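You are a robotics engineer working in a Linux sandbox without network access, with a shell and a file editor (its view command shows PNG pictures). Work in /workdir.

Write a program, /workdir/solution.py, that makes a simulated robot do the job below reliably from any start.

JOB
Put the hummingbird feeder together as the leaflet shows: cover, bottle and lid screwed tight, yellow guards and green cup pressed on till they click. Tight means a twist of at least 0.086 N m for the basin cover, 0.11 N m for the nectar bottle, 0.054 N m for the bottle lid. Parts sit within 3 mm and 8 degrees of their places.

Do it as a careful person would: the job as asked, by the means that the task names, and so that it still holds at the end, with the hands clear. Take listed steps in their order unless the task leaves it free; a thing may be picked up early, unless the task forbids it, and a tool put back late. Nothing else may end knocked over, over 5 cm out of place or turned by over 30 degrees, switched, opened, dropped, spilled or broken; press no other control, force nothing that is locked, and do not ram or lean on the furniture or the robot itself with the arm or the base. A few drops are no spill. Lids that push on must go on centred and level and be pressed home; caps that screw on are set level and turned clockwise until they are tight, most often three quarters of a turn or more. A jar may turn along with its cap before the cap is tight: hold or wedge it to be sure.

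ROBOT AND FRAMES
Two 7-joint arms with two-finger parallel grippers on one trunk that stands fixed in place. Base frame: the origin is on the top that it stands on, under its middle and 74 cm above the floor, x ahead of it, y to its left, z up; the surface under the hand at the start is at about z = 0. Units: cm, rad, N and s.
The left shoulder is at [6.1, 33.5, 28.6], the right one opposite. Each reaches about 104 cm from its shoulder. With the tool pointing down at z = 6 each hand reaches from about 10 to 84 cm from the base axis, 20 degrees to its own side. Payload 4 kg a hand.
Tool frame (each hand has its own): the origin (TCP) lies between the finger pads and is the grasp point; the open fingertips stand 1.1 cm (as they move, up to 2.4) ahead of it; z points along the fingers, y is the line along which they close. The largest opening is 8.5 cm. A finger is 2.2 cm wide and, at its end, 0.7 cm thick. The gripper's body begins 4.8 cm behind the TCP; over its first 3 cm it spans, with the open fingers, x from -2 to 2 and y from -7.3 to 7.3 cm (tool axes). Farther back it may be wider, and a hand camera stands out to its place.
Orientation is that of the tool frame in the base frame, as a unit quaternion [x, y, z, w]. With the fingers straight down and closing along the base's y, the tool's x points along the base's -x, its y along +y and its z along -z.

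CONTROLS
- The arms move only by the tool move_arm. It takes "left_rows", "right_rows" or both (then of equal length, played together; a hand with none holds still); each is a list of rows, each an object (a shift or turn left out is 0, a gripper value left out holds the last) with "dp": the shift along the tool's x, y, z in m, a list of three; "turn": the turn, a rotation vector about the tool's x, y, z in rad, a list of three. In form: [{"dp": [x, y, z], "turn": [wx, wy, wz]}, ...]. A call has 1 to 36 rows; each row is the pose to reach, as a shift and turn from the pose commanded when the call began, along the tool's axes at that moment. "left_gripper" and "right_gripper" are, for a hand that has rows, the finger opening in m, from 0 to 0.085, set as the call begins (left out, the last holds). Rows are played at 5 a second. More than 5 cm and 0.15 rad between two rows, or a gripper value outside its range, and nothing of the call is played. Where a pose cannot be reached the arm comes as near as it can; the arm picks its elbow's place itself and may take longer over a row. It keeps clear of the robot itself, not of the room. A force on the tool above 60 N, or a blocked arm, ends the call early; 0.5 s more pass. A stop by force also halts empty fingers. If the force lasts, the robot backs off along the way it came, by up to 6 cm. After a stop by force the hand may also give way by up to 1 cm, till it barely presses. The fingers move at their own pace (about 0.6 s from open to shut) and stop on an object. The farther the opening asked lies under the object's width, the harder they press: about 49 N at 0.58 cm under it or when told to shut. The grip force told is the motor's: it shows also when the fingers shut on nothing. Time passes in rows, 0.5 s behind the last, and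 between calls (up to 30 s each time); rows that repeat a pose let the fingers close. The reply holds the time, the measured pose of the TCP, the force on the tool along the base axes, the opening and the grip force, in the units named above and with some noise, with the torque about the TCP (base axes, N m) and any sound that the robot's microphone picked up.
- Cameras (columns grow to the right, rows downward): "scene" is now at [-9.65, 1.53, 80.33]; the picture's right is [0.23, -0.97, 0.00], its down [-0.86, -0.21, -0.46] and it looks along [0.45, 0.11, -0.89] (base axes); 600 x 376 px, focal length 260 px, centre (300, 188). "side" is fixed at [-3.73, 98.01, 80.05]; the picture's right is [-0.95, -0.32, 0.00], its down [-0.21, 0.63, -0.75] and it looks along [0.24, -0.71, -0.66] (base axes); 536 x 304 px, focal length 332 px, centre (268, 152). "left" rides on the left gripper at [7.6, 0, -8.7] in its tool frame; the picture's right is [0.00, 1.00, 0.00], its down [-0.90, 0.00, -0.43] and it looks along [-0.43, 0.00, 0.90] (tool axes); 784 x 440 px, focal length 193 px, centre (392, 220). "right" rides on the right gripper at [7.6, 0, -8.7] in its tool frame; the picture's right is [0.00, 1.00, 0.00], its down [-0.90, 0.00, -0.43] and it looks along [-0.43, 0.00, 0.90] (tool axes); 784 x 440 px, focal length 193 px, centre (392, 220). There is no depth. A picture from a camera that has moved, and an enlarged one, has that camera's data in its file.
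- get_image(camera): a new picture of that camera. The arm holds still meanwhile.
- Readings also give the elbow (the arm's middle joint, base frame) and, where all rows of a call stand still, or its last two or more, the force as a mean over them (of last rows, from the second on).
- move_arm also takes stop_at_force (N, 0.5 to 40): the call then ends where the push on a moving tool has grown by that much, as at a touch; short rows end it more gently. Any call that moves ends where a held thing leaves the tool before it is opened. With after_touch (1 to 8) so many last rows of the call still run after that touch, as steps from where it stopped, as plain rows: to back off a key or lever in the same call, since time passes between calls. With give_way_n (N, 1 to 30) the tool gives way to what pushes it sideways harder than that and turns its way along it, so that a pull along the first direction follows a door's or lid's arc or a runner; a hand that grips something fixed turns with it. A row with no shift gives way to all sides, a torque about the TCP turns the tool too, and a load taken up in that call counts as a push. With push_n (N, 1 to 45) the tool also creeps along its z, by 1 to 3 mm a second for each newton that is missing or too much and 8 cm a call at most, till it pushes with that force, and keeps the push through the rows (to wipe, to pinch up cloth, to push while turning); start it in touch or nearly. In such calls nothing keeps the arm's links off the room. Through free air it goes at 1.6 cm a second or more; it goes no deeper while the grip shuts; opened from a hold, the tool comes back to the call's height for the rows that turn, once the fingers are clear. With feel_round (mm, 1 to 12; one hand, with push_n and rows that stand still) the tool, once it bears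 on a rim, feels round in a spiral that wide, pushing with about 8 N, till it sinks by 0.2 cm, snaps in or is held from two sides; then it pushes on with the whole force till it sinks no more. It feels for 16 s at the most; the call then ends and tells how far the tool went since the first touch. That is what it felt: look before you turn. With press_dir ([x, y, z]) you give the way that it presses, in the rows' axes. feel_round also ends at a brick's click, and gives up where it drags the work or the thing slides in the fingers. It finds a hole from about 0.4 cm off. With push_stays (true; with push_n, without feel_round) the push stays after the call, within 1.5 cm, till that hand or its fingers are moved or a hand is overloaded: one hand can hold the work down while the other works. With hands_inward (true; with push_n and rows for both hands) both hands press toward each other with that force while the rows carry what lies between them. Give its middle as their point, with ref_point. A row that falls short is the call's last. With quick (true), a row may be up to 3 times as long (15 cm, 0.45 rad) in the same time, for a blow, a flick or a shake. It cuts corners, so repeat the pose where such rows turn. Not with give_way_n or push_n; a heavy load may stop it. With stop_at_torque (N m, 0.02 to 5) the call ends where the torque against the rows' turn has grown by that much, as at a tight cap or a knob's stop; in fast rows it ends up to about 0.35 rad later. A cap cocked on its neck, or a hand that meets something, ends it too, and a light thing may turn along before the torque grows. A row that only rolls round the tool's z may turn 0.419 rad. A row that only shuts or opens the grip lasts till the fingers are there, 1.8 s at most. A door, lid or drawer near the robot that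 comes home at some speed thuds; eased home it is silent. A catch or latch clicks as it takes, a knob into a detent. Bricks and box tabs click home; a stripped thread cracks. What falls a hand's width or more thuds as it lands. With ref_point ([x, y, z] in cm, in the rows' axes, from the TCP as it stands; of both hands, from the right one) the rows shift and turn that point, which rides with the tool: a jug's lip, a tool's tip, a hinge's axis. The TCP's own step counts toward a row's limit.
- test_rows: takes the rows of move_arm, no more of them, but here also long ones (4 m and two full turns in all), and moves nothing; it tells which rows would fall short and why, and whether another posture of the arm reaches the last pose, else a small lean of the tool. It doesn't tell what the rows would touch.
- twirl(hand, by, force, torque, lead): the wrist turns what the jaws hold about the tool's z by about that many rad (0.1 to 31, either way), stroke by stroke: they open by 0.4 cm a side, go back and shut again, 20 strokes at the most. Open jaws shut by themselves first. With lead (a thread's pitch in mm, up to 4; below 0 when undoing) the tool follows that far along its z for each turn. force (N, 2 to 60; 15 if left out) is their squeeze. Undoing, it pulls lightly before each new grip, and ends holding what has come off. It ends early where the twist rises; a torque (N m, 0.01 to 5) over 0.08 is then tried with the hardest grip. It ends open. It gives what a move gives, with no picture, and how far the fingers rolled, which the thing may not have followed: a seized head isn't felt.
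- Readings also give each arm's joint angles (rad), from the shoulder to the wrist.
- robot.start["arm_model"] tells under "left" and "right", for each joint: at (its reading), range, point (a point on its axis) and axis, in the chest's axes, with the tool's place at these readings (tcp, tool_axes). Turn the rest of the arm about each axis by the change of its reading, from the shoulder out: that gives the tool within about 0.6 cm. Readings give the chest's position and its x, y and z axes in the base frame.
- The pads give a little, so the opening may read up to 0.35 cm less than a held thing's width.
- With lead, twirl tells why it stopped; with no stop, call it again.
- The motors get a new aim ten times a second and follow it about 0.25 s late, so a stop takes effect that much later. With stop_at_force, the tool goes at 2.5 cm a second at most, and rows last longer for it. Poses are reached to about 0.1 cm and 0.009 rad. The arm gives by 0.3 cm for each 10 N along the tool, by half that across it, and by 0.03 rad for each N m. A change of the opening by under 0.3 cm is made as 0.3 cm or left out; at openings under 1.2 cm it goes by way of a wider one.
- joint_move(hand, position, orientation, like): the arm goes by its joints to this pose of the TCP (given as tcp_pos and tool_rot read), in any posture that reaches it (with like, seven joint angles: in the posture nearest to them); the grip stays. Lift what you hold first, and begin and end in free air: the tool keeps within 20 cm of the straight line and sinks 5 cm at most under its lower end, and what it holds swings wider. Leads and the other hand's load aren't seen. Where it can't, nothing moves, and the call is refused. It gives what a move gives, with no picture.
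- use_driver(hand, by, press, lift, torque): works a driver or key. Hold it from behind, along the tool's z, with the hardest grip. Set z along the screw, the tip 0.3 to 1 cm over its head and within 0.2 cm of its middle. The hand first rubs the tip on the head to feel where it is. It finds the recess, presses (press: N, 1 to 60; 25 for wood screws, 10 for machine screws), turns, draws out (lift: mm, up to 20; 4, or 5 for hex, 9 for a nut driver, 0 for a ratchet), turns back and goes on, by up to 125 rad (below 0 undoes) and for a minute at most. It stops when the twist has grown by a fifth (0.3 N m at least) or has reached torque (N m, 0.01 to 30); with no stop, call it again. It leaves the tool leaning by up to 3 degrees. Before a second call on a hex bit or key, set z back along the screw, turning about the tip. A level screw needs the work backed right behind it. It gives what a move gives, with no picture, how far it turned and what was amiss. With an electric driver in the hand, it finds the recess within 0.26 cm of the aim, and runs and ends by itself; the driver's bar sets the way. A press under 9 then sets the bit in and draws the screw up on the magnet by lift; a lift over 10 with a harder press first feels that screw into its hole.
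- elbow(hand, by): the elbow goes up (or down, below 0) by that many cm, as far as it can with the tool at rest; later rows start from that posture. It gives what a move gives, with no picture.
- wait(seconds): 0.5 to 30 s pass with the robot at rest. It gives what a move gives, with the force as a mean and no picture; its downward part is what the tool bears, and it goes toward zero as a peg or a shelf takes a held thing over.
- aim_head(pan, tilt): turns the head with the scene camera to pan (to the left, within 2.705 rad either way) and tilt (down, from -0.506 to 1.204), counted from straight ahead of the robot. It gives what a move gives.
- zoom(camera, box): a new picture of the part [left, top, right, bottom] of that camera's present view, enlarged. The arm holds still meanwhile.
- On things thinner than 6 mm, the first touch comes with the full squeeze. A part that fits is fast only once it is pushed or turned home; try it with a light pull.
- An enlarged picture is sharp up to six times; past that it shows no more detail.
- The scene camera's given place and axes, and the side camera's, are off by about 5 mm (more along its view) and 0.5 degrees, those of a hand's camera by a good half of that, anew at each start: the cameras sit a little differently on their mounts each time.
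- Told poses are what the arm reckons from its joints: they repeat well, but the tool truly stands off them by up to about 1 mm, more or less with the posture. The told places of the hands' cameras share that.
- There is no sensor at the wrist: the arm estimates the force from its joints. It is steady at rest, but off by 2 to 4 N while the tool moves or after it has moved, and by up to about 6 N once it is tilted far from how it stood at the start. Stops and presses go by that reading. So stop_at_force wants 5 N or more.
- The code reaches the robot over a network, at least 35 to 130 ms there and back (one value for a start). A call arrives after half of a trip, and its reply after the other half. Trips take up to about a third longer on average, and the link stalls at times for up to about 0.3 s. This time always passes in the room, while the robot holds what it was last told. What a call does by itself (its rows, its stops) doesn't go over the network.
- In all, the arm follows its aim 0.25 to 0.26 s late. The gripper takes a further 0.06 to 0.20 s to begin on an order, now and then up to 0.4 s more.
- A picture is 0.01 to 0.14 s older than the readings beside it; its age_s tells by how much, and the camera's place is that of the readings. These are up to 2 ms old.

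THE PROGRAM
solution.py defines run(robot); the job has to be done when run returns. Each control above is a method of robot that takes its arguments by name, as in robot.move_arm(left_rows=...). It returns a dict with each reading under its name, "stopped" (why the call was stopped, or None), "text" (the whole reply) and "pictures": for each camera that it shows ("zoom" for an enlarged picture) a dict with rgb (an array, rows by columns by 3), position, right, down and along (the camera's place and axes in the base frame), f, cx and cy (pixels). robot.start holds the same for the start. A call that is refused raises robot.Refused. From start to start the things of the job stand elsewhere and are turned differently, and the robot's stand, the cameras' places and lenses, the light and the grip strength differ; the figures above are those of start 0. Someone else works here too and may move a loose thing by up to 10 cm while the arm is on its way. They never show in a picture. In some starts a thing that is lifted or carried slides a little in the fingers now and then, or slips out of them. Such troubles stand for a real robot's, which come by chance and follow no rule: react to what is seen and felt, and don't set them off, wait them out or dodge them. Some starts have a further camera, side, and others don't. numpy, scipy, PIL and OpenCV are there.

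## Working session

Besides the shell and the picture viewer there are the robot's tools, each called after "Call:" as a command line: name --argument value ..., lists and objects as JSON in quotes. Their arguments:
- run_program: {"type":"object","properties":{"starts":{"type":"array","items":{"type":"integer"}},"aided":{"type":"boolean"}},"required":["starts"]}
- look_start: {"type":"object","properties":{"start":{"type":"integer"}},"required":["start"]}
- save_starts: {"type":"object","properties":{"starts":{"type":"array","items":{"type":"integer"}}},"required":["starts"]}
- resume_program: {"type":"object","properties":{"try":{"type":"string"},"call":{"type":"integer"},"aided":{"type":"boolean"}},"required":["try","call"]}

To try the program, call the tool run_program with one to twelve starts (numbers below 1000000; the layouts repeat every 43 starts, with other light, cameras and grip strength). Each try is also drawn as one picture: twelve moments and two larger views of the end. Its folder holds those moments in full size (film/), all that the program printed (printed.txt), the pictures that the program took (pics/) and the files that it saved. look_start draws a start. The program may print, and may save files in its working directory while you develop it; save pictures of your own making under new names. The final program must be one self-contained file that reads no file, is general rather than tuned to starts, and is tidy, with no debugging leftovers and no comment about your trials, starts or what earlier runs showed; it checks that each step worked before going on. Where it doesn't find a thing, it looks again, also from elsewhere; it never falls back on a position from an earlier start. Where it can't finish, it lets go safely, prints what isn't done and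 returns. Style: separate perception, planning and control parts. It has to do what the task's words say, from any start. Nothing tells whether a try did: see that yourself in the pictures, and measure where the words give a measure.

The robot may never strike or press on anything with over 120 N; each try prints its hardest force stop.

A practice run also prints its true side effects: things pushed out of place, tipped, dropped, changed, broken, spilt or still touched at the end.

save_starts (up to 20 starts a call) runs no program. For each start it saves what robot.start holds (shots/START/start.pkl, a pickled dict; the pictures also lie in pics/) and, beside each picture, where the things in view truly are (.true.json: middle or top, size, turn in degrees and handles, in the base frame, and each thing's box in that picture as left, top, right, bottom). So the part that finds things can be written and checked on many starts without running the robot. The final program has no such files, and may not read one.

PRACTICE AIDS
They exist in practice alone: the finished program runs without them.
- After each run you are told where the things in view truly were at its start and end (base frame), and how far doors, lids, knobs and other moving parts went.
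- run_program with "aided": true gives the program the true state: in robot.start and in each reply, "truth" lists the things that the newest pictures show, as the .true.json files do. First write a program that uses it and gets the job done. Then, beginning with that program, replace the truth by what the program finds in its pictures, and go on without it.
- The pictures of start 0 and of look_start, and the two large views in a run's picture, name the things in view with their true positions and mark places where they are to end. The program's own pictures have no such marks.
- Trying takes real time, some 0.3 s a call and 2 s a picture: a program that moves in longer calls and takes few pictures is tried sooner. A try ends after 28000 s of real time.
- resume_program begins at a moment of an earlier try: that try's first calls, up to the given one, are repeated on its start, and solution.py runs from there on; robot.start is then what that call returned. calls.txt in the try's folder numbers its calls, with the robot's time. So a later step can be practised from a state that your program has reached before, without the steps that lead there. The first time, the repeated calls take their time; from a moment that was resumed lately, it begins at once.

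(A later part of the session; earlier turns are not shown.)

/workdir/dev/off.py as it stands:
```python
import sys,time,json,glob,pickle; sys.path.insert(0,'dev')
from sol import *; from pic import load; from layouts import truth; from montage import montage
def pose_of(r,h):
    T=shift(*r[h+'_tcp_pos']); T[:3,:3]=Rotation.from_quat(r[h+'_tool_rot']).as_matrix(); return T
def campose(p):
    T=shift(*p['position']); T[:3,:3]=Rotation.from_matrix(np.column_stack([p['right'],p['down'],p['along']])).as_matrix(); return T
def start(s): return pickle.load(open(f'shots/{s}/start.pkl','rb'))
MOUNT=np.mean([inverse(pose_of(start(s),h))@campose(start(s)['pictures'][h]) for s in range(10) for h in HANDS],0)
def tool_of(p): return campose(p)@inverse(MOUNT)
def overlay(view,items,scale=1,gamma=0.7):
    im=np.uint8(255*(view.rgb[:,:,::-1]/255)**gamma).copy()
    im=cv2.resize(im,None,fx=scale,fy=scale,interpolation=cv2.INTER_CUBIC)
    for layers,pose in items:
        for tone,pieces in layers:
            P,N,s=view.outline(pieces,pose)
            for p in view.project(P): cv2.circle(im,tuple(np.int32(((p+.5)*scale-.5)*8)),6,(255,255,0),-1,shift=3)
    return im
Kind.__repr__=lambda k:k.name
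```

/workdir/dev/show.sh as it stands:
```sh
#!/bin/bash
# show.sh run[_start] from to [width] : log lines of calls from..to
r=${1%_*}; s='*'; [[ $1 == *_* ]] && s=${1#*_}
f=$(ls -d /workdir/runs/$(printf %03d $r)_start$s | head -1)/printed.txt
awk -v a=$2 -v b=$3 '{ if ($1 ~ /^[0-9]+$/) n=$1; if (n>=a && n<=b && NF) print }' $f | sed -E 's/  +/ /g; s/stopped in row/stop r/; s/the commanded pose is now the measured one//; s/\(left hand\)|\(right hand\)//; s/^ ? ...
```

```bash
cd /workdir && cat src/45_planner.py
```

```text
# ======================================================================================
# Planning: grasps, places and routes
# ======================================================================================

# The trunk as capsules: foot, plate, pole and head.
TRUNK = [((0, 0, 0), (0, 0, 2), 5.0), ((-9, 0, 9.5), (4.5, 0, 9.5), 3.6), ((0, 0, 11), (-15, 0, 70), 1.8),
         ((-14, 0, 78), (-14, 0, 81), 8.0)]
# Joint angles, signs aside, with which an arm stands folded above its base, and its turn inward.
PARK = np.array([0.0, 0.05, 0.0, 0.4, 0.0, 1.95, 0.0])
PARK_TURN = {"left": 0.0, "right": 0.75}
SWIVELS = (0.0, -0.6, 0.6)
JOINT_SWEEPS = np.array([1.0, 1.0, 0.6, 0.8, 0.3, 0.3, 0.15])
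LOOK_GAP = 1.5
# A grasp costs this much only where the arm has already been held up or the fingers have often missed.
HOPELESS = 12.0
PUSH_OPENING, PUSH_LENGTH, PUSH_GAP = 4.0, 7.0, 0.9
# Opened this wide, the fingers pass between the seal and the guards.
SEAL_RELEASE = 4.5
TOPPLING_TILT = np.radians(70)
LEANS = np.radians([0, 15, -15, 30, -30, 45, -45, 55, -55, 65, -65])


@dataclass
class Move:
    """A way to take a thing. The grasp is the tool's pose in the thing's frame; goal is the
    pose in which to set it down, or None if it can go straight onto the feeder."""
    hand: str
    grasp: np.ndarray
    cost: float
    goal: np.ndarray = None


@dataclass
class Fitting:
    """How a part goes onto the feeder; heights are those of its underside.

    rim: where it first meets the feeder. landing: how low it gets once it has found its way.
    aside: how far it is held back and to one side, so that the camera sees past it.
    feel: how widely it may feel round for its way, in mm. thread: the turn that screws it home.
    press: the opening with which the fingertips press it till it clicks, and the height of that face on it.
    """
    rim: float
    landing: float
    aside: tuple
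    feel: float = 0.0
    thread: float = 0.0
    press: tuple = ()

    def lookout(self, tools):
        """The poses from which to look at the seat, for tool poses over it at the table's level."""
        return shift(z=self.rim + LOOK_GAP) @ tools @ shift(-self.aside[0], self.aside[1])


FITTINGS = {
    RING: Fitting(3.45, 1.6, (7, 0)),
    COVER: Fitting(3.45, 2.97, (9, 0), feel=3, thread=2 * np.pi),
    FLOWER: Fitting(5.4, 3.8, (2.2, 0), feel=4),
    GUARD: Fitting(5.4, 4.7, (1.5, 0), feel=2, press=(0.0, 1.4)),
    SEAL: Fitting(5.5, 3.8, (4, 0)),
    BOTTLE: Fitting(5.5, 5.0, (12, 0), feel=2, thread=4 * np.pi),
    LID: Fitting(16.7, 16.1, (6, 0), thread=2 * np.pi),
    MOAT: Fitting(18.2, 17.3, (4, 8), press=(3.9, 3.6)),
}


def over_seat(seat, grasp, yaw):
    """The upright tool pose that has the held thing's origin at the seat."""
    tool = pointing_down(seat, yaw)
    return tool @ shift(*-inverse(grasp)[:3, 3])


def opening_for(kind):
    """The opening with which the fingers pass over a part."""
    return 4.9 if kind is SEAL else kind.grip[2] + float(np.clip(0.3 * kind.grip[2], 0.85, 1.4))


def width_of(kind, grasp):
    """How wide a part is between the fingers."""
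    return kind.height if abs(grasp[2, 1]) > 0.7 else kind.grip[2]


def grasp_pose(point, floor, width, yaw, lean):
    """The tool pose whose pads hold the point and stay above the floor."""
    height, sine, cosine = point[2] - floor, abs(np.sin(lean)), np.cos(lean)
    aside = min(PAD_HALF_WIDTH, (height + 0.4 * sine) / (sine + cosine)) if lean else PAD_HALF_WIDTH
    depth = min((height - (aside - 0.2) * sine) / cosine, 1.9)
    pose = pointing_down(point, yaw, lean)
    return pose @ shift(x=-np.sign(lean) * (PAD_HALF_WIDTH - aside), z=depth - tip_reach(width))


def margins(thing):
    """By how much the fingertips may stay higher than usual, to pass over what a stray part lies against."""
    return np.arange(0, min(thing.kind.height / 2, 0.7), 0.3) if thing.astray else np.zeros(1)


def end_grasps(thing, scene):
    """The fingers pass over the end that is up."""
    kind, pose = thing.kind, thing.pose
    radius, height, width, floor = kind.grip
    if pose[2, 2] < 0:
        pose, height, floor = pose @ upside_down(kind), kind.height - height, max(kind.height - height - 0.7, 0)
    yaws = np.arange(24) * np.pi / 12
    if kind is FLOWER:
        yaws = yaws[::4]
    elif kind is RING:
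        yaws = yaws[np.abs(wrap(yaws, np.pi / 2)) > 0.4]
    elif thing.on_block and scene.loose(BLOCK):
        yaws = yaw_of(scene.loose(BLOCK)[0].pose) - yaw_of(pose) + np.array([-0.5, 0.5]) * np.pi
    # The fingertips would ride up on the thin seal unless they bear on the table as they shut.
    floors = max(floor, (-0.2 if kind is SEAL else 0.05) - pose[2, 3]) + margins(thing)
    return [pose @ grasp_pose(height * UP + radius * heading(yaw + side * np.pi / 2), lowest, width, yaw, lean)
            for yaw in yaws for side in ((-1, 1) if radius else (1,)) for lean in LEANS for lowest in floors]


def side_grasps(thing):
    """The fingers close across the axis, or also along it on a guard, which is as long as it is wide.
    Round a thick part they may be rolled to one side."""
    kind, axis = thing.kind, thing.pose[:3, 2]
    _, height, width, _ = kind.grip
    tools = []
    for station in {BOTTLE: (9.7, 8.2, 6.3, 4.4), GUARD: (0.95,)}.get(kind, (min(height, kind.height / 2),)):
        point = thing.place + station * axis
        for roll in (0.0, -0.3, 0.3) if width > 4 else (0.0,):
            floor = max(point[2] - kind.radius, 0) + 0.15 + (opening_for(kind) / 2 + 0.9) * abs(roll)
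            rolled = shift(*point) @ turn(*roll * axis) @ shift(*-point)
            tools += [rolled @ grasp_pose(point, floor + higher, width, azimuth(axis) + yaw, lean)
                      for yaw in (0, np.pi) for lean in LEANS for higher in margins(thing)[:2]]
    if kind is GUARD:
        tools += [grasp_pose(thing.middle, thing.middle[2] - 0.6 + higher, width, azimuth(axis) + yaw, lean)
                  for yaw in (-np.pi / 2, np.pi / 2) for lean in LEANS for higher in margins(thing)[:2]]
    return tools


def face_grasps(thing):
    """The fingers take a flat part that stands on edge by its faces, near the top."""
    kind, axis = thing.kind, thing.pose[:3, 2]
    frame = shift(*thing.middle) @ turn(z=azimuth(axis)) @ turn(y=-np.arcsin(axis[2]))
    return [frame @ grasp_pose((kind.radius - 0.5) * UP, kind.radius - depth, kind.height, yaw, lean)
            for yaw in (-np.pi / 2, np.pi / 2) for lean in LEANS[:7] for depth in (1.2, 0.8)]


def grasps(thing, scene):
    """All ways to hold a thing, as tool poses."""
    level = abs(thing.pose[2, 2])
    tools = (end_grasps(thing, scene) if level > 0.5 else []) + (side_grasps(thing) if level < 0.9 else [])
    return np.array(tools + (face_grasps(thing) if level < 0.75 and thing.kind in (FLOWER, SEAL) else []))


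def laid_down(kind, grasp):
    """The attitude in which a held thing lies on its side with the tool as nearly upright as can be.
    A flat one is set on its edge with a lean."""
    tilt, height = (TOPPLING_TILT, kind.radius * np.sin(TOPPLING_TILT)) if kind.two_sided else kind.on_side
    downward = grasp[:3, 2] + 0.01 * grasp[:3, 0]
    return shift(z=height) @ turn(y=tilt) @ turn(z=-azimuth(downward))


def end_pose(kind, goal):
    """How a part comes to lie that is let go in the goal pose."""
    return standing(goal[:3, 3], yaw_of(goal)) if kind.two_sided else goal


def finger_lift(tool, kind):
    """How much higher than this pose the tool has to stay to keep its fingertips off the table."""
    spheres = finger_spheres(kind.grip[2])
    return max(0.05 - (apply(tool, spheres[:, :3])[:, 2] - spheres[:, 3]).min(), 0.0)


def lets_down(tool, kind):
    """Whether a part can be set down on the table with the tool in this pose."""
    return lean_of(tool) < np.radians(76) and abs(tool[2, 1]) < 0.35 and finger_lift(tool, kind) < 0.9


def lean_of(tools):
    return np.arccos(np.clip(-tools[..., 2, 2], -1, 1))


def backed_off(tools, rise):
    """Tool poses raised along the way by which they are approached."""
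    way = UP - tools[..., :3, 2]
    raised = tools.copy()
    raised[..., :3, 3] += rise * way / way[..., 2:]
    return raised


def hover_height(thing):
    """How far above its grasp the hand waits for a last look at a thing."""
    return 6.0 if thing.upright else 7.0


def grow_route(start, goal, aims, advance):
    """Grows trees of postures from both ends toward the aims until they meet. Returns the corners of that way, or None."""
    trees = [[start]], [[goal]]
    for number, aim in enumerate(aims):
        for tree in trees[::1 if number % 2 else -1]:
            branch = tree[np.argmin(norm((np.array([way[-1] for way in tree]) - aim) * JOINT_SWEEPS))]
            aim = advance(branch[-1], aim)
            tree.append(branch + [aim])
        if trees[0][-1][-1] is trees[1][-1][-1]:
            corners, ahead = [start], trees[0][-1][1:] + trees[1][-1][-2::-1]
            while ahead:
                skipped = max(i for i, via in enumerate(ahead) if not i or advance(corners[-1], via) is via)
                corners, ahead = corners + [ahead[skipped]], ahead[skipped + 1:]
            return corners[1:]
    return None


class Planner:
    """Chooses among poses by reach and by room. It reads the arms' postures but moves nothing."""

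    def __init__(self, scene, arms):
        self.scene, self.arms = scene, arms
        self.misses, self.nudges = [], []
        self.parked = {hand: arms[hand].kinematics.capsules(self.park_posture(hand)) for hand in HANDS}

    def park_posture(self, hand):
        return self.arms[hand].kinematics.signs * (PARK + np.eye(7)[0] * PARK_TURN[hand])

    def gaps(self, hand, q, opening, load=None, target=None):
        """For each posture, the least room around the arm.

        load: points of what the hand holds, in the tool frame.
        target: the thing that it takes or sets down, so that fingers and load may be on the table.
        """
        kinematics = self.arms[hand].kinematics
        tools, joints, _ = kinematics.forward(q)
        front = finger_spheres(opening)
        if target is not None and opening > target.kind.grip[2]:
            front = np.vstack([front, finger_spheres(target.kind.grip[2])])
        if load is not None:
            front = np.vstack([front, np.pad(load, ((0, 0), (0, 1)))])
        local = np.vstack([front, hand_spheres(opening)])
        along = np.linspace(0, 1, 6)[:, None]
        links = [joints[:, None, a] * (1 - along) + joints[:, None, b] * along for a, b in ((1, 3), (3, 5))]
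        centres = np.concatenate([apply(tools, local[:, :3]), links[0][:, 2:], links[1][:, 1:]], axis=1)
        radii = np.append(local[:, 3], np.full(9, LINK_RADIUS))
        is_front = np.arange(len(radii)) < len(front)

        room = np.minimum(self.scene.leaflet_distance(centres) - 1.5, self.scene.wall_distance(centres))
        for a, b, radius in TRUNK + self.parked[HANDS[hand == "left"]]:
            room = np.minimum(room, segment_distance(centres, np.array(a), np.array(b)) - radius - 0.8)
        base = segment_distance(centres[:, :len(local)], kinematics.shoulder * (1, 1, 0), kinematics.shoulder + 8 * UP)
        room[:, :len(local)] = np.minimum(room[:, :len(local)], base - LINK_RADIUS - 0.8)
        on_table = is_front & (centres[..., 2] - radii > -0.3) & (target is not None)
        room = np.minimum(room, np.where(on_table, np.inf, centres[..., 2]))
        for thing in self.scene.obstacles() + self.scene.pegs():
            near = norm(centres - thing.middle) - radii < thing.kind.radius + thing.kind.height / 2 + 4
            near &= ~(is_front & (thing is target))
            room[near] = np.minimum(room[near], thing.distance(centres[near]))
        return (room - radii).min(axis=1)

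    def assess(self, hand, stages, opening, load=None, target=None, least=0.15):
        """Postures and costs for candidates that each pass through several tool poses.

        stages: stacks of poses, one for each stage; the postures are those of the first.
        """
        kinematics = self.arms[hand].kinematics
        postures, costs = np.zeros((len(stages[0]), 7)), np.full(len(stages[0]), np.inf)
        for swivel in SWIVELS:
            wrist = stages[0][:, :3, 3] - kinematics.hand * stages[0][:, :3, 2] - kinematics.shoulder
            chosen = np.flatnonzero((costs > 3 * abs(swivel)) & (np.abs(norm(wrist) - 48) < 27))
            if not len(chosen):
                continue
            q, first, cost = kinematics.seed(stages[0][chosen], swivel), None, np.zeros(len(chosen))
            for poses in stages:
                q, reached = kinematics.refine(q, poses[chosen])
                room, slack = self.gaps(hand, q, opening, load, target), kinematics.slack(q)
                strain = 0.8 * np.maximum(2.5 - room, 0) + 5 * np.maximum(0.3 - slack, 0)
                strain += 4 * np.maximum(0.35 - np.abs(q[:, 5]), 0)
                for bump in self.arms[hand].bumps:
                    strain += 40 * np.maximum(0.4 - np.abs(q - bump)[:, :4].max(axis=1), 0)
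                cost = np.maximum(cost, np.where(reached & (slack > 0.07) & (room > least), strain, np.inf))
                first = q if first is None else first
            better = cost + 3 * abs(swivel) < costs[chosen]
            postures[chosen[better]], costs[chosen[better]] = first[better], cost[better] + 3 * abs(swivel)
        return postures, costs

    def effort(self, hand, postures):
        """A small cost for how far the joints have to go."""
        return 0.35 * np.abs(postures - self.arms[hand].joints).max(axis=-1)

    def cheapest(self, stages, opening, extra=0.0, target=None):
        """The hand and the number of the candidate that passes through the stages best, or None."""
        costs = []
        for hand in HANDS:
            postures, strain = self.assess(hand, stages, opening, target=target)
            costs.append(strain + self.effort(hand, postures) + extra)
        side, number = np.unravel_index(np.argmin(costs), np.shape(costs))
        return (HANDS[side], number) if np.isfinite(np.min(costs)) else None

    def takes(self, thing, hands, upright_tool=False):
        """The feasible ways to take a thing, best first."""
        tools = grasps(thing, self.scene)
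        if upright_tool:
            tools = tools[lean_of(inverse(thing.pose) @ tools) < 0.01]
        if not len(tools):
            return []
        moves, extra = [], 1.5 * lean_of(tools) + 8 * np.abs(tools[:, 2, 1])
        for miss in inverse(np.reshape(self.misses, (-1, 1, 4, 4))) @ tools:
            extra += 2 * ((norm(miss[:, :3, 3]) < 1.2) & (np.abs(miss[:, 1, 1]) > 0.96))
        for hand in hands:
            stages = [backed_off(tools, share * hover_height(thing)) for share in (1, 0.4, 0)]
            postures, costs = self.assess(hand, stages, opening_for(thing.kind), None, thing, -0.1 if thing.astray else 0.15)
            costs += self.effort(hand, postures) + extra
            moves += [Move(hand, inverse(thing.pose) @ tools[i], costs[i]) for i in np.flatnonzero(costs < HOPELESS)]
< truncated lines 305-338 >
... @property
    def site_hands(self):
        """The hands that can work on the feeder."""
        if not self.scene.mounted:
            return HANDS
        off = {hand: abs(self.reach(hand, self.scene.site) - 46.5) for hand in HANDS}
        return [hand for hand in HANDS if off[hand] <= max(18, min(off.values()))]

    def clear_basin(self, basin):
        """A move that brings the basin to a better site, or None."""
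        spots, costs = self.sites(basin)
        takes, better = self.takes(basin, HANDS, upright_tool=True), costs < costs[0]
        moves = [move for hand in HANDS for take in [take for take in takes if take.hand == hand][:2]
                 for move in self.set_downs(basin, take, np.eye(4), spots[better], 2 * costs[better])[:1]]
        return min(moves, key=lambda move: move.cost, default=None)

    def set_downs(self, thing, move, attitude, spots=None, spot_costs=0.0, most=300):
        """Moves that set a thing down in an attitude, turned any way, at handy spots; best first."""
        kind, kinematics = thing.kind, self.arms[move.hand].kinematics
        lying, lift = tilt_of(attitude) > 0.3, finger_lift(attitude @ move.grasp, kind)
        if not lets_down(attitude @ move.grasp, kind):
            return []
        if spots is None:
            extent = np.hypot(kind.radius, kind.height / 2) if lying else kind.radius
            spots = self.spots(extent + 6)
            room = np.minimum(*self.floor_room(spots, [thing])) - extent
            if lying:
                handy = np.min([np.abs(self.reach(hand, spots) - 48) for hand in HANDS], axis=0) - 8
            else:
                handy = np.min([np.abs(self.reach(hand, spots) - 47) for hand in self.site_hands], axis=0) - 17
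            spot_costs = 0.6 * np.maximum(6 - room, 0) + np.maximum(handy, 0) + 0.02 * norm(spots - thing.middle)
            spot_costs += 0.2 * np.maximum(10 - spots[:, 0], 0)
            spots, spot_costs = spots[room > 1.2], spot_costs[room > 1.2]
        centred = shift(*-(attitude[:3, 2] * kind.height / 2 + attitude[:3, 3]) * (1, 1, 0)) @ attitude
        goals = np.array([turn(z=yaw) @ centred for yaw in np.arange(12) * np.pi / 6])[None].repeat(len(spots), 0)
        goals[..., :3, 3] += spots[:, None]
        costs = (np.zeros((12, len(spots))) + spot_costs).T.ravel()
        goals = goals.reshape(-1, 4, 4)
        tools = shift(z=lift) @ goals @ move.grasp
        wrist = tools[:, :3, 3] - kinematics.hand * tools[:, :3, 2]
        usable = (self.reach(move.hand, wrist) > 24) & (norm(wrist - kinematics.shoulder) < 70)
        usable = np.flatnonzero(usable & (self.scene.wall_distance(wrist) > LINK_RADIUS))
        chosen = usable[np.argsort(costs[usable], kind="stable")[:2 * most]]
        chosen = chosen[::max(1, len(chosen) // most)]
        if not len(chosen):
            return []
        stages = [backed_off(tools[chosen], rise) for rise in (5, 0)]
        _, strain = self.assess(move.hand, stages, opening_for(kind), target=thing)
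        total = move.cost + strain + costs[chosen] + 1.5 * lean_of(tools[chosen]) + 3 * lift
        return [Move(move.hand, move.grasp, total[i], goals[chosen[i]])
                for i in np.argsort(total) if np.isfinite(total[i])]

    def shifts(self, thing, stand_up):
        """Moves that set a thing down in various other places, standing or on its side; best first."""
        def attitude(move):
            return np.eye(4) if stand_up else laid_down(thing.kind, move.grasp)

        def awkwardness(move):
            tool = attitude(move) @ move.grasp
            if not lets_down(tool, thing.kind):
                return np.inf
            return 2.5 * lean_of(tool) + 3 * finger_lift(tool, thing.kind) - 0.4 * stand_up * move.grasp[2, 3]

        takes = sorted(self.takes(thing, HANDS), key=lambda move: move.cost + awkwardness(move))
        moves, distinct = [], []
        for hand in HANDS:
            for move in [move for move in takes if move.hand == hand][:3]:
                moves += self.set_downs(thing, move, attitude(move))[:60]
        for move in sorted(moves, key=lambda move: move.cost + 0.8 * awkwardness(move)):
            if all(norm(move.goal[:3, 3] - other.goal[:3, 3]) + 8 * norm(move.goal[:3, 2] - other.goal[:3, 2]) > 7
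                   for other in distinct):
                distinct.append(move)
        return distinct

    def next_move(self, thing, depth=3):
        """The first move of the shortest chain that ends with the thing upright under an upright
        tool of a hand that works at the site, or None."""
        for steps in range(depth):
            move = self.chain(thing, steps)
            if move:
                return move
        return None

    def chain(self, thing, steps):
        if not steps:
            return next(iter(self.takes(thing, self.site_hands, upright_tool=True)), None)
        now = thing.pose
        for move in self.shifts(thing, stand_up=thing.upright or steps == 1)[:8]:
            thing.pose = end_pose(thing.kind, move.goal)
            leads_on = self.chain(thing, steps - 1)
            thing.pose = now
            if leads_on:
                return move
        return None

    def hindrance(self, thing):
        """The nearest loose part without which a thing could be taken, or None."""
        things = self.scene.things
        near = [t for kind in KINDS if kind not in (BLOCK, SEAL) for t in self.scene.loose(kind)
                if t is not thing and t.floor_distance(thing.middle) < thing.kind.radius + 9]
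        for other in sorted(near, key=lambda t: t.floor_distance(thing.middle)):
            self.scene.things = [t for t in things if t is not other]
            freed = self.takes(thing, HANDS)
            self.scene.things = things
            if freed:
                return other
        return None

    def removal(self, thing):
        """A move that sets a thing down somewhere else, or None."""
        return next(iter(self.shifts(thing, True) or self.shifts(thing, False)), None)

    def feeder_push(self, thing):
        """A hand, its tool's pose at the perch ring and the push that takes the feeder away
        from a thing that lies too close to it; or None."""
        site = self.scene.site
        if not self.scene.fitted(COVER) or thing.middle[2] > RING.seat + 0.5 or thing.floor_distance(site) > RING.radius + 4:
            return None
        yaws = azimuth(site - thing.middle) + np.linspace(-1.1, 1.1, 9)
        ways = np.array([heading(yaw) for yaw in yaws])
        starts = np.array([pointing_down(site - (RING.radius + PAD_HALF_WIDTH + PUSH_GAP) * way + (1.85 + tip_reach(PUSH_OPENING)) * UP, yaw)
                           for way, yaw in zip(ways, yaws)])
        goals = site + PUSH_LENGTH * ways
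        room, fixed_room = self.floor_room(goals, self.scene.mounted + [thing])
        crowding = np.maximum(12 - room, 0) + 2 * np.maximum(12 - fixed_room, 0) - 0.7 * thing.floor_distance(goals)
        crowding += 2 * np.maximum(self.scene.outside(goals) + 12, 0)
        crowding += np.maximum(np.min([np.abs(self.reach(hand, goals) - 46.5) for hand in HANDS], axis=0) - 16, 0)
        choice = self.cheapest([shift(z=5) @ starts, starts], PUSH_OPENING, crowding)
        return choice and (choice[0], starts[choice[1]], (PUSH_LENGTH + PUSH_GAP) * ways[choice[1]])

    def nudge(self, thing):
        """A hand, the pose of its shut fingers beside a thing that can't be taken, and the push that
        brings the thing more into the open; or None."""
        surface, size = apply(thing.pose, thing.kind.surface), max(thing.kind.radius, thing.kind.height / 2)
        low, top = max(surface[:, 2].min(), 0), min(surface[:, 2].max(), thing.middle[2] + 2)
        starts, pushes, costs = [], [], []
        for way in map(heading, np.arange(12) * np.pi / 6):
            behind = ((thing.middle - surface) @ way).max() + PAD_HALF_WIDTH + PUSH_GAP / 2
            passed = thing.middle * (1, 1, 0) + np.outer(np.linspace(2, PUSH_LENGTH, 3), way)
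            room = np.min([*self.floor_room(passed, [thing]), -self.scene.outside(passed)], axis=0)
            far = max(min(self.reach(hand, passed[-1]) for hand in HANDS) - 55, 0)
            crowding = np.maximum(size + 8 - room, 0).mean() + far + 3 * sum(way @ old > 0.9 for old in self.nudges[-3:])
            for share, yaw, lean in product((0.3, 0.65), np.arange(8) * np.pi / 4, (0, -0.5, 0.5, -0.9, 0.9)):
                tip = (thing.middle - behind * way) * (1, 1, 0) + (low + share * (top - low) + abs(lean)) * UP
                starts.append(pointing_down(tip, azimuth(way) + yaw, lean) @ shift(z=-tip_reach(0)))
                pushes.append((behind + PUSH_LENGTH - size) * way)
                costs.append(crowding + 2 * share + 2 * abs(lean) + 0.5 * abs(np.sin(yaw)) + 2 * abs(np.sin(2 * yaw)))
        starts, sweeps = np.array(starts), np.array([shift(*push / 3) for push in pushes])
        stages = [backed_off(starts, 5)] + [np.linalg.matrix_power(sweeps, thirds) @ starts for thirds in range(4)]
        choice = self.cheapest(stages, 0.0, np.array(costs), thing)
        return choice and (choice[0], starts[choice[1]], pushes[choice[1]])

    def levelling(self, seal):
        """For a seal that hangs aslant on the neck: a hand, the pose in which it takes the seal by its sides,
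        and that in which it has laid it level with the low side drawn against the neck; or None."""
        tilt, high = tilt_of(seal.pose), -unit(seal.pose[:3, 2] * (1, 1, 0))
        level = self.scene.site + 0.2 * high + (FITTINGS[SEAL].rim - 0.2) * UP
        motion = shift(*level) @ turn(*tilt * np.cross(UP, high)) @ shift(*-seal.middle)
        ways = np.array(list(product((1, -1), (0, -0.3, 0.3), np.arange(5) / 4)))
        tools = np.array([pointing_down(seal.middle, azimuth(side * high) + skew, side * share * tilt)
                          for side, skew, share in ways]) @ shift(z=0.5 - tip_reach(2 * SEAL.radius))
        stages = [shift(z=rise) @ poses for rise, poses in ((4, tools), (2, tools), (2, motion @ tools))]
        choice = self.cheapest(stages, SEAL_RELEASE, 10 * np.abs(ways[:, 1]) + 4 * np.abs(ways[:, 2] - 0.5))
        return choice and (choice[0], tools[choice[1]], motion @ tools[choice[1]])

    def posture_for(self, hand, pose, opening, load=None):
        """The best posture for a tool pose, or None."""
        postures, costs = self.assess(hand, [pose[None]], opening, load, least=-0.3)
        return postures[0] if np.isfinite(costs[0]) else None

    def viewpoint(self, place):
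        """The hand and the tool's pose from which a camera best looks down on a place, or None."""
        poses = np.array([pointing_down(place + rise * UP, yaw) @ shift(x=-6) for rise in (10, 18, 28)
                          for yaw in np.arange(12) * np.pi / 6])
        choice = self.cheapest([poses], FULL_OPENING, 0.1 * poses[:, 2, 3])
        return choice and (choice[0], poses[choice[1]])

    def viewpoint_pair(self, place, least_rise):
        """A hand and two poses of its tool from which the camera looks down on a place from either side, or None."""
        ways = np.array(list(product(least_rise + np.array([0, 5, 12]), np.arange(12) * np.pi / 6, (0, -0.45, 0.45, -0.8))))
        pairs = [np.array([pointing_down(place, yaw, lean) @ shift(-5, side * 0.4 * (rise + 9), -rise)
                           for rise, yaw, lean in ways]) for side in (-1, 1)]
        choice = self.cheapest(pairs, FULL_OPENING, 0.2 * ways[:, 0] + 7 * np.abs(ways[:, 2]))
        return choice and (choice[0], [poses[choice[1]] for poses in pairs])

    def delivery(self, hand, thing, grasp, seats, fitting, opening):
        """The tool's pose with the thing over one of the seats, at the table's level, or None."""
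        kind, kinematics = thing.kind, self.arms[hand].kinematics
        middle = self.scene.site
        tools, extra = [], []
        for seat in seats:
            yaws = np.arange(24) * np.pi / 12
            if kind.count > 1:
                yaws = azimuth(middle - seat) + np.array([0, -0.3, 0.3, np.pi, np.pi - 0.3, np.pi + 0.3])
            elif kind is SEAL:
                yaws = azimuth(self.scene.ports()[0] - middle) + (np.arange(4) + 0.5) * np.pi / 2
            tools += [over_seat(seat, grasp, yaw) for yaw in yaws]
            extra += [0.6 * (1 - heading(yaw) @ unit((middle - seat) * (1, 1, 0))) * (kind.count > 1) for yaw in yaws]
        tools = np.array(tools)
        stages = [fitting.lookout(tools), shift(z=fitting.rim + LOOK_GAP) @ tools]
        postures, costs = self.assess(hand, stages, opening, apply(inverse(grasp), kind.surface))
        seated, reached = kinematics.refine(postures, shift(z=kind.seat) @ tools)
        costs += np.where(reached & (kinematics.slack(seated) > 0.07), 0, np.inf) + extra + self.effort(hand, postures)
        if fitting.thread:
            costs += 1.5 * np.maximum(3.8 - kinematics.roll_room(seated, 1), 0)
            costs += 1.5 * np.maximum(0.8 - kinematics.roll_room(seated, -1), 0)
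        return tools[np.argmin(costs)] if np.isfinite(costs.min()) else None

    def route(self, hand, goal, opening, load=None):
        """Postures by which an arm gets from where it is to the goal posture, or None."""
        kinematics, start = self.arms[hand].kinematics, self.arms[hand].joints
        ends = np.array([start, goal])
        room = self.gaps(hand, ends, opening, load)

        def advance(a, b):
            """The last posture with room enough on the straight way from a to b."""
            path = np.linspace(a, b, 3 + int(np.abs(b - a).max() / 0.04))
            needed = np.minimum(2.0, (room - 0.25 + 4 * np.abs(path[:, None] - ends).max(axis=2)).min(axis=1))
            blocked = np.flatnonzero(self.gaps(hand, path, opening, load) < needed)
            return path[max(blocked[0] - 2, 0)] if len(blocked) else b

        tools = kinematics.forward(ends)[0]
        inward = unit((kinematics.shoulder - tools[:, :3, 3]) * (1, 1, 0))
        options = [[]]
        for rise, back in ((3, 0), (7, 0), (13, 0), (22, 0), (7, 10), (15, 10), (25, 15), (35, 10)):
            raised = tools.copy()
            raised[:, :3, 3] += rise * UP + back * inward
            vias, reached = kinematics.refine(ends, raised, rounds=8)
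            vias = list(vias[reached & (kinematics.slack(vias) > 0.03)])
            options += [[via] for via in vias] + [vias] * (len(vias) == 2)
        for vias in options:
            if all(advance(a, b) is b for a, b in zip([start, *vias], [*vias, goal])):
                return [*vias, goal]
        usual = np.array([start, goal, self.park_posture(hand)])
        aims = np.random.uniform(usual.min(axis=0) - 0.6, usual.max(axis=0) + 0.6, (1500, 7))
        aims = aims[(kinematics.slack(aims) > 0.1) & (kinematics.forward(aims)[0][:, 2, 3] > 12)]
        return grow_route(start, goal, aims[:500], advance)
```

```bash
cd /workdir && sed -n 300,340p src/45_planner.py
```

```text
        for hand in hands:
            stages = [backed_off(tools, share * hover_height(thing)) for share in (1, 0.4, 0)]
            postures, costs = self.assess(hand, stages, opening_for(thing.kind), None, thing, -0.1 if thing.astray else 0.15)
            costs += self.effort(hand, postures) + extra
            moves += [Move(hand, inverse(thing.pose) @ tools[i], costs[i]) for i in np.flatnonzero(costs < HOPELESS)]
        return sorted(moves, key=lambda move: move.cost)

    def floor_room(self, spots, ignored):
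        """The distance from spots on the table to the nearest thing, and to the nearest fixture."""
        things = [t.floor_distance(spots) for t in self.scene.obstacles() if t not in ignored]
        fixtures = [norm((spots - s)[:, :2]) - LINK_RADIUS for s in self.scene.shoulders]
        fixtures += [norm(spots) - 7.5, self.scene.leaflet_distance(spots)]
        return np.min(things + [np.full(len(spots), 99.0)], axis=0), np.min(fixtures, axis=0)

    def spots(self, inset):
        spots = level_grid(np.arange(-100, 100, 2.0), 0).reshape(-1, 3)
        return spots[self.scene.outside(spots) < -inset]

    def reach(self, hand, spots):
        return norm((spots - self.arms[hand].kinematics.shoulder)[..., :2])

    def sites(self, basin):
        """Places at which to build the feeder, the basin's own first, and their costs."""
        spots = np.vstack([basin.place * (1, 1, 0), self.spots(14)])
        moved = np.arange(len(spots)) > 0
        room, fixed_room = self.floor_room(spots, [basin] + self.scene.loose(RING))
        works = {hand: np.abs(self.reach(hand, spots) - 46.5) < 16.5 for hand in HANDS}
        cost = 1.5 * moved + 0.8 * np.maximum(12 - room, 0) + 0.4 * np.maximum(15 - fixed_room, 0)
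        cost += 0.01 * norm(spots - basin.place)
        for thing in self.scene.things:
            if thing.kind not in (BASIN, BLOCK, BOTTLE, MOAT):
                handy = np.any([works[hand] & (abs(self.reach(hand, thing.place) - 48) < 22 + thing.kind.grip[0])
                                for hand in HANDS], axis=0)
                cost += (3.0 if thing.kind is SEAL else 1.0) * ~handy
        fits = (room > 9.3) & (fixed_room > 11.5) & (works["left"] | works["right"]) & (spots[:, 0] > 5)
        fits &= ~moved | (self.floor_room(spots, [basin])[0] > 8)
        return spots, np.where(fits, cost, np.inf)

    @property
    def site_hands(self):
        """The hands that can work on the feeder."""
```

```bash
cd /workdir && dev/show.sh 75_213 232 416 190 | grep -v -E '^[0-9]+ \. ' | cut -c1-190 | head -150
```

```text
234 < likely_spots [[40.0,12.9,0.7],[57.3,11.7,1.5],[53.3,12.7,0.3],[48.9,9.9,0.3]] (1.4s cpu)
238 < examine flower [39.95 12.91] z0.00 y166 t0.0 s0.75 TRUE [39.9,12.9] y106.0 t0 z[0.0,0.8] 
238 < track_down None flower [39.95 12.91] z0.00 y166 t0.0 s1.79 TRUE [39.9,12.9] y106.0 t0 z[0.0,0.8] (2.4s cpu)
238 > mount port flower
238 > fetch flower [39.95 12.91] z0.00 y166 t0.0 s1.79 TRUE [39.9,12.9] y106.0 t0 z[0.0,0.8]
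238 < next_move Move(right c0.1 lean0 goal None) 
239 > confirm flower [39.95 12.91] z0.00 y166 t0.0 s1.79 TRUE [39.9,12.9] y106.0 t0 z[0.0,0.8]
240 < update 
 flower [39.94 12.88] z0.00 y165 t0.0 s1.79 TRUE [39.9,12.9] y106.0 t0 z[0.0,0.8] missing [] 
240 < next_move Move(right c0.0 lean0 goal None) 
240 > close_on flower [39.94 12.88] z0.00 y165 t0.0 s1.79 TRUE [39.9,12.9] y106.0 t0 z[0.0,0.8] P([0. 0. 2.48] y-120)
245 > line_up
246 !! TROUBLE line_up what the right hand held slipped out of it
246 > empty_hand
248 > track_down flower [65.79 -9.1 ] z9.86 y-92 t0.4 s1.79 TRUE [65.6,-12.2] y-122.0 t90 z[-0.6,3.3]
248 > find_feeder
250 < track_feeder True cover [60.04 -7.5 ] z2.58 y-103 t0.0 s1.80 TRUE [60.1,-7.6] y168.0 t0 z[2.6,5.5] best 0.84 
254 < likely_spots [[65.7,-12.2,1.1],[51.1,-11.6,2.3],[57.5,7.2,5.1],[55.1,7.0,0.3]] (1.3s cpu)
258 < examine flower [ 65.65 -12.12] z1.50 y37 t90.0 s0.30 TRUE [65.6,-12.2] y-122.0 t90 z[-0.6,3.3] 
263 < examine flower [ 51.56 -11.46] z2.03 y-68 t70.0 s0.29 TRUE [55.8,-6.7] y-132.0 t0 z[3.8,4.6] 
267 < examine flower [56.96 7.44] z5.16 y150 t68.5 s0.14 TRUE [61.0,-3.3] y-85.0 t0 z[3.8,4.6] 
271 < examine flower [55.06 7.34] z0.31 y5 t90.0 s0.03 TRUE [61.0,-3.3] y-85.0 t0 z[3.8,4.6] 
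271 !! TROUBLE track_down the port flower is not where it was
271 > empty_hand
271 > mount port flower
271 > search port flower
293 < survey None lid[54. 11.]2.1 bott[ 19. -11.]1.6 moat[ 7. -10.]1.1 bloc[ 41. -16.]1.7 ring[ 40. -16.]1.4 guar[38. -5.]1.6 guar[42. -3.]1.6 guar[ 39. -25.]1.6 guar[19. -1.]1.2 missing [po
299 < survey None lid[55. 11.]2.5 bott[ 19. -11.]2.0 moat[ 7. -10.]1.5 bloc[ 41. -16.]2.0 ring[ 40. -16.]1.9 guar[38. -5.]2.1 guar[42. -3.]2.1 guar[ 39. -25.]2.1 guar[19. -1.]1.6 missing [po
305 < survey None lid[54. 11.]3.0 bott[ 19. -11.]2.4 moat[ 6. -10.]2.0 bloc[ 41. -16.]2.4 ring[ 40. -16.]2.2 guar[38. -6.]2.5 guar[41. -3.]2.5 guar[ 39. -25.]2.5 guar[18. -1.]2.1 missing [po
316 < survey None lid[53. 12.]3.4 bott[ 19. -11.]3.3 moat[ 6. -10.]2.6 bloc[ 41. -16.]3.0 ring[ 40. -16.]2.5 guar[37. -5.]3.0 guar[40. -3.]3.0 guar[ 39. -25.]3.0 guar[18. -1.]3.0 missing [po
327 < survey None lid[53. 12.]3.4 bott[ 18. -10.]3.7 moat[ 7. -10.]2.9 bloc[ 41. -16.]3.1 ring[ 41. -16.]2.4 guar[37. -5.]3.4 guar[40. -3.]3.4 guar[18. -1.]3.4 guar[ 38. -25.]3.0 missing [po
338 < survey None lid[53. 12.]3.4 bott[ 18. -10.]3.7 moat[ 6. -10.]3.4 bloc[ 41. -16.]3.2 ring[ 40. -16.]2.5 guar[18. -1.]3.9 guar[37. -5.]3.4 guar[40. -3.]3.4 guar[ 38. -25.]3.4 missing [po
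349 < survey None lid[53. 11.]3.4 bott[ 18. -10.]3.3 moat[ 6. -10.]3.0 bloc[ 41. -16.]3.0 ring[ 40. -16.]2.7 guar[18. -1.]3.4 guar[37. -5.]3.4 guar[40. -3.]3.4 guar[ 38. -25.]3.4 missing [po
360 < survey None lid[53. 11.]3.9 bott[ 18. -10.]2.8 moat[ 6. -10.]2.8 bloc[ 41. -16.]3.0 ring[ 40. -16.]2.7 guar[38. -6.]3.4 guar[41. -3.]3.4 guar[ 39. -25.]3.4 guar[18. -1.]3.0 missing [po
372 < survey None lid[54. 11.]3.9 bott[ 18. -10.]2.7 moat[ 6. -10.]2.5 bloc[ 41. -16.]3.0 ring[ 40. -16.]2.6 guar[37. -5.]3.4 guar[41. -3.]3.4 guar[ 38. -25.]3.4 guar[18. -1.]3.0 missing [po
383 < survey None lid[54. 11.]3.4 bott[ 19. -11.]2.7 moat[ 6. -10.]2.5 bloc[ 40. -15.]3.3 ring[ 40. -16.]2.4 guar[37. -5.]3.4 guar[41. -3.]3.4 guar[ 38. -25.]3.4 guar[18. -1.]3.0 missing [po
394 < survey None lid[54. 12.]3.0 bott[ 19. -11.]3.1 moat[ 6. -10.]2.9 bloc[ 41. -16.]3.3 ring[ 41. -16.]2.3 guar[ 38. -25.]3.4 guar[18. -1.]3.4 guar[37. -5.]3.0 guar[41. -3.]3.0 missing [po
394 > shove (right,array([[ 0.97,-0.23,-0. ,49.62],
 [-0.23,-0.97,-0. ,-5.07],
 [ 0. ,0. ,-1. ,4.1 ],
 [ 0. ,0. ,0. ,1. ]]),array([ 7.69,-1.79,0. ])) 4.00
400 > track_down flower [59.8 -6.52] z0.00 y0 t0.0 s1.00 TRUE [62.2,-8.0] y-130.0 t0 z[3.8,4.6]
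400 > find_feeder
402 < track_feeder True cover [66.54 -8.87] z2.58 y-101 t0.0 s1.80 TRUE [66.5,-8.8] y169.0 t0 z[2.6,5.5] best 0.90 
406 < likely_spots [[39.3,-14.4,4.3],[54.1,-24.6,1.1],[54.1,-27.2,5.1],[54.3,-26.0,4.3]] (1.3s cpu)
410 < examine flower [ 39.7 -14.65] z3.90 y97 t59.5 s0.21 TRUE [62.2,-8.0] y-130.0 t0 z[3.8,4.6] 
415 < examine flower [ 54.55 -23.97] z1.23 y14 t68.9 s0.64 TRUE [65.7,-13.1] y-104.0 t0 z[3.8,4.6] 
415 < track_down None flower [ 54.55 -23.97] z1.23 y14 t68.9 s1.00 TRUE [65.7,-13.1] y-104.0 t0 z[3.8,4.6] (3.0s cpu)
415 > fetch flower [ 54.55 -23.97] z1.23 y14 t68.9 s1.00 TRUE [65.7,-13.1] y-104.0 t0 z[3.8,4.6]
415 < next_move None 
415 > make_room flower [ 54.55 -23.97] z1.23 y14 t68.9 s1.00 TRUE [65.7,-13.1] y-104.0 t0 z[3.8,4.6]
415 !! TROUBLE make_room the port flower is out of reach
415 > empty_hand
415 > mount port flower
415 > fetch flower [ 54.55 -23.97] z1.23 y14 t68.9 s1.00 TRUE [65.7,-13.1] y-104.0 t0 z[3.8,4.6]
415 < next_move None 
415 > make_room flower [ 54.55 -23.97] z1.23 y14 t68.9 s1.00 TRUE [65.7,-13.1] y-104.0 t0 z[3.8,4.6]
415 !! TROUBLE make_room the port flower is out of reach
415 > empty_hand
415 > mount port flower
415 > fetch flower [ 54.55 -23.97] z1.23 y14 t68.9 s1.00 TRUE [65.7,-13.1] y-104.0 t0 z[3.8,4.6]
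415 < next_move None 
415 > make_room flower [ 54.55 -23.97] z1.23 y14 t68.9 s1.00 TRUE [65.7,-13.1] y-104.0 t0 z[3.8,4.6]
415 !! TROUBLE make_room the port flower is out of reach
415 > empty_hand
415 > mount port flower
415 > fetch flower [ 54.55 -23.97] z1.23 y14 t68.9 s1.00 TRUE [65.7,-13.1] y-104.0 t0 z[3.8,4.6]
415 < next_move None 
415 > make_room flower [ 54.55 -23.97] z1.23 y14 t68.9 s1.00 TRUE [65.7,-13.1] y-104.0 t0 z[3.8,4.6]
415 !! TROUBLE make_room the port flower is out of reach
415 > empty_hand
415 > mount port flower
415 > fetch flower [ 54.55 -23.97] z1.23 y14 t68.9 s1.00 TRUE [65.7,-13.1] y-104.0 t0 z[3.8,4.6]
415 < next_move None 
415 > make_room flower [ 54.55 -23.97] z1.23 y14 t68.9 s1.00 TRUE [65.7,-13.1] y-104.0 t0 z[3.8,4.6]
415 !! TROUBLE make_room the port flower is out of reach
415 > empty_hand
415 > mount port flower
415 > fetch flower [ 54.55 -23.97] z1.23 y14 t68.9 s1.00 TRUE [65.7,-13.1] y-104.0 t0 z[3.8,4.6]
415 < next_move None 
415 > make_room flower [ 54.55 -23.97] z1.23 y14 t68.9 s1.00 TRUE [65.7,-13.1] y-104.0 t0 z[3.8,4.6]
415 !! TROUBLE make_room the port flower is out of reach
415 > empty_hand
415 > mount port flower
415 > fetch flower [ 54.55 -23.97] z1.23 y14 t68.9 s1.00 TRUE [65.7,-13.1] y-104.0 t0 z[3.8,4.6]
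415 < next_move None 
415 > make_room flower [ 54.55 -23.97] z1.23 y14 t68.9 s1.00 TRUE [65.7,-13.1] y-104.0 t0 z[3.8,4.6]
415 !! TROUBLE make_room the port flower is out of reach
Not done: port flower,bee guard,seal ring,nectar bottle,bottle lid,ant moat; the port flower is out of reach.
415 > empty_hand
END calls 416 t 682.7 mounted 6
```

```bash
cd /workdir && cat dev/replay.py | head -60; python3 dev/replay.py 75_213 3 0.6 252 254 256 258 404 406 413 415
```

```text
import sys; sys.path.insert(0,'dev')
from off import *
NAMES={k.name:k for k in KINDS}
def rundir(r):
    r,_,s=str(r).partition("_"); return glob.glob("runs/%03d_start%s"%(int(r),s or "*"))[0]
@__import__('functools').lru_cache(None)
def records(r):
    out=[]
    with open(glob.glob(rundir(r)+'/**/views.pkl',recursive=True)[0],'rb') as f:
        while True:
            try: out.append(pickle.load(f))
            except EOFError: return out
def restore(r,d):
    """view, scene of a record"""
    if 'rgb' in d: return restore2(d)
    Z=sorted(glob.glob(rundir(r)+'/pics/*_zoom.png'),key=lambda f:int(f.split('/')[-1].split('_')[0])); k=d['last_zoom']+len(Z)-records(r)[-1]['last_zoom']
    p=load(Z[k-1])
    if p['rgb'].shape[:2]!=d['shape']:
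        t=[load(f)['rgb'] for f in Z[k-4:k]]; p['rgb']=np.vstack([np.hstack(t[:2]),np.hstack(t[2:])])
    v=View(p); v.place,v.axes,v.focal,v.centre=d['place'],d['axes'],d['focal'],d['centre']; v.clear=cv2.imdecode(d['clear'],0)
    sc=Scene(d['shoulders']); sc.things=[Thing(NAMES[n],P,s) for n,P,s in d['things']]; sc.mounted=[sc.things[i] for i in d['mounted']]
    sc.held=None if d['held'] is None else sc.things[d['held']]; sc.leaflet,sc.table=d['leaflet'],np.load('shots/%d/table.npy'%(int(rundir(r).split('start')[1])%43))
    return v,sc
def restore2(d):
    v=View(dict(rgb=cv2.imdecode(d['rgb'],1),position=d['place'],right=d['axes'][:,0],down=d['axes'][:,1],along=d['axes'][:,2],f=d['focal'],cx=d['centre'][0]+.5,cy=d['centre'][1]+.5)); v.clear=cv2.imdecode(d['clear'],0)
    sc=Scene(d['shoulders']); sc.things=[Thing(NAMES[n],P,s) for n,P,s in d['things']]; sc.mounted=[sc.things[i] for i in d['mounted']]
    sc.held=None if d['held'] is None else sc.things[d['held']]; sc.leaflet,sc.table=d['leaflet'],d['table']
    return v,sc
def at(r,n):
    d=[d for d in records(r) if d['n']<=n][-1]; return (*restore(r,d),d)
def draw(v,things,scale=1):
    im=overlay(v,[(t.kind.layers,t.pose) for t in things],scale)
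    m=cv2.resize(v.clear,None,fx=scale,fy=scale,interpolation=cv2.INTER_NEAREST)==0
    im[m]=(im[m]*0.75+np.array([0,50,0])*0.8).astype(np.uint8); return im
if __name__=='__main__':
    r=sys.argv[1]; ims=[]; ns=[int(a) for a in sys.argv[4:]]
    for n in ns:
        v,sc,d=at(r,n); im=draw(v,sc.things); ims.append(cv2.resize(im,(784,int(784*im.shape[0]/im.shape[1])),interpolation=cv2.INTER_AREA))
    montage(ims,int(sys.argv[2]),'view/m.png',float(sys.argv[3]),labels=ns)
def planner_at(r,n):
    from types import SimpleNamespace as NS
    v,sc,d=at(r,n); st=pickle.load(open(glob.glob(rundir(r)+'/**/start_small.pkl',recursive=True)[0],'rb'))
    arms={h:NS(kinematics=Kinematics(st['arm_model'][h],shift(*st['chest position'])),joints=d['arms'][h][1],bumps=[]) for h in HANDS}
    return Planner(sc,arms),sc,d
```

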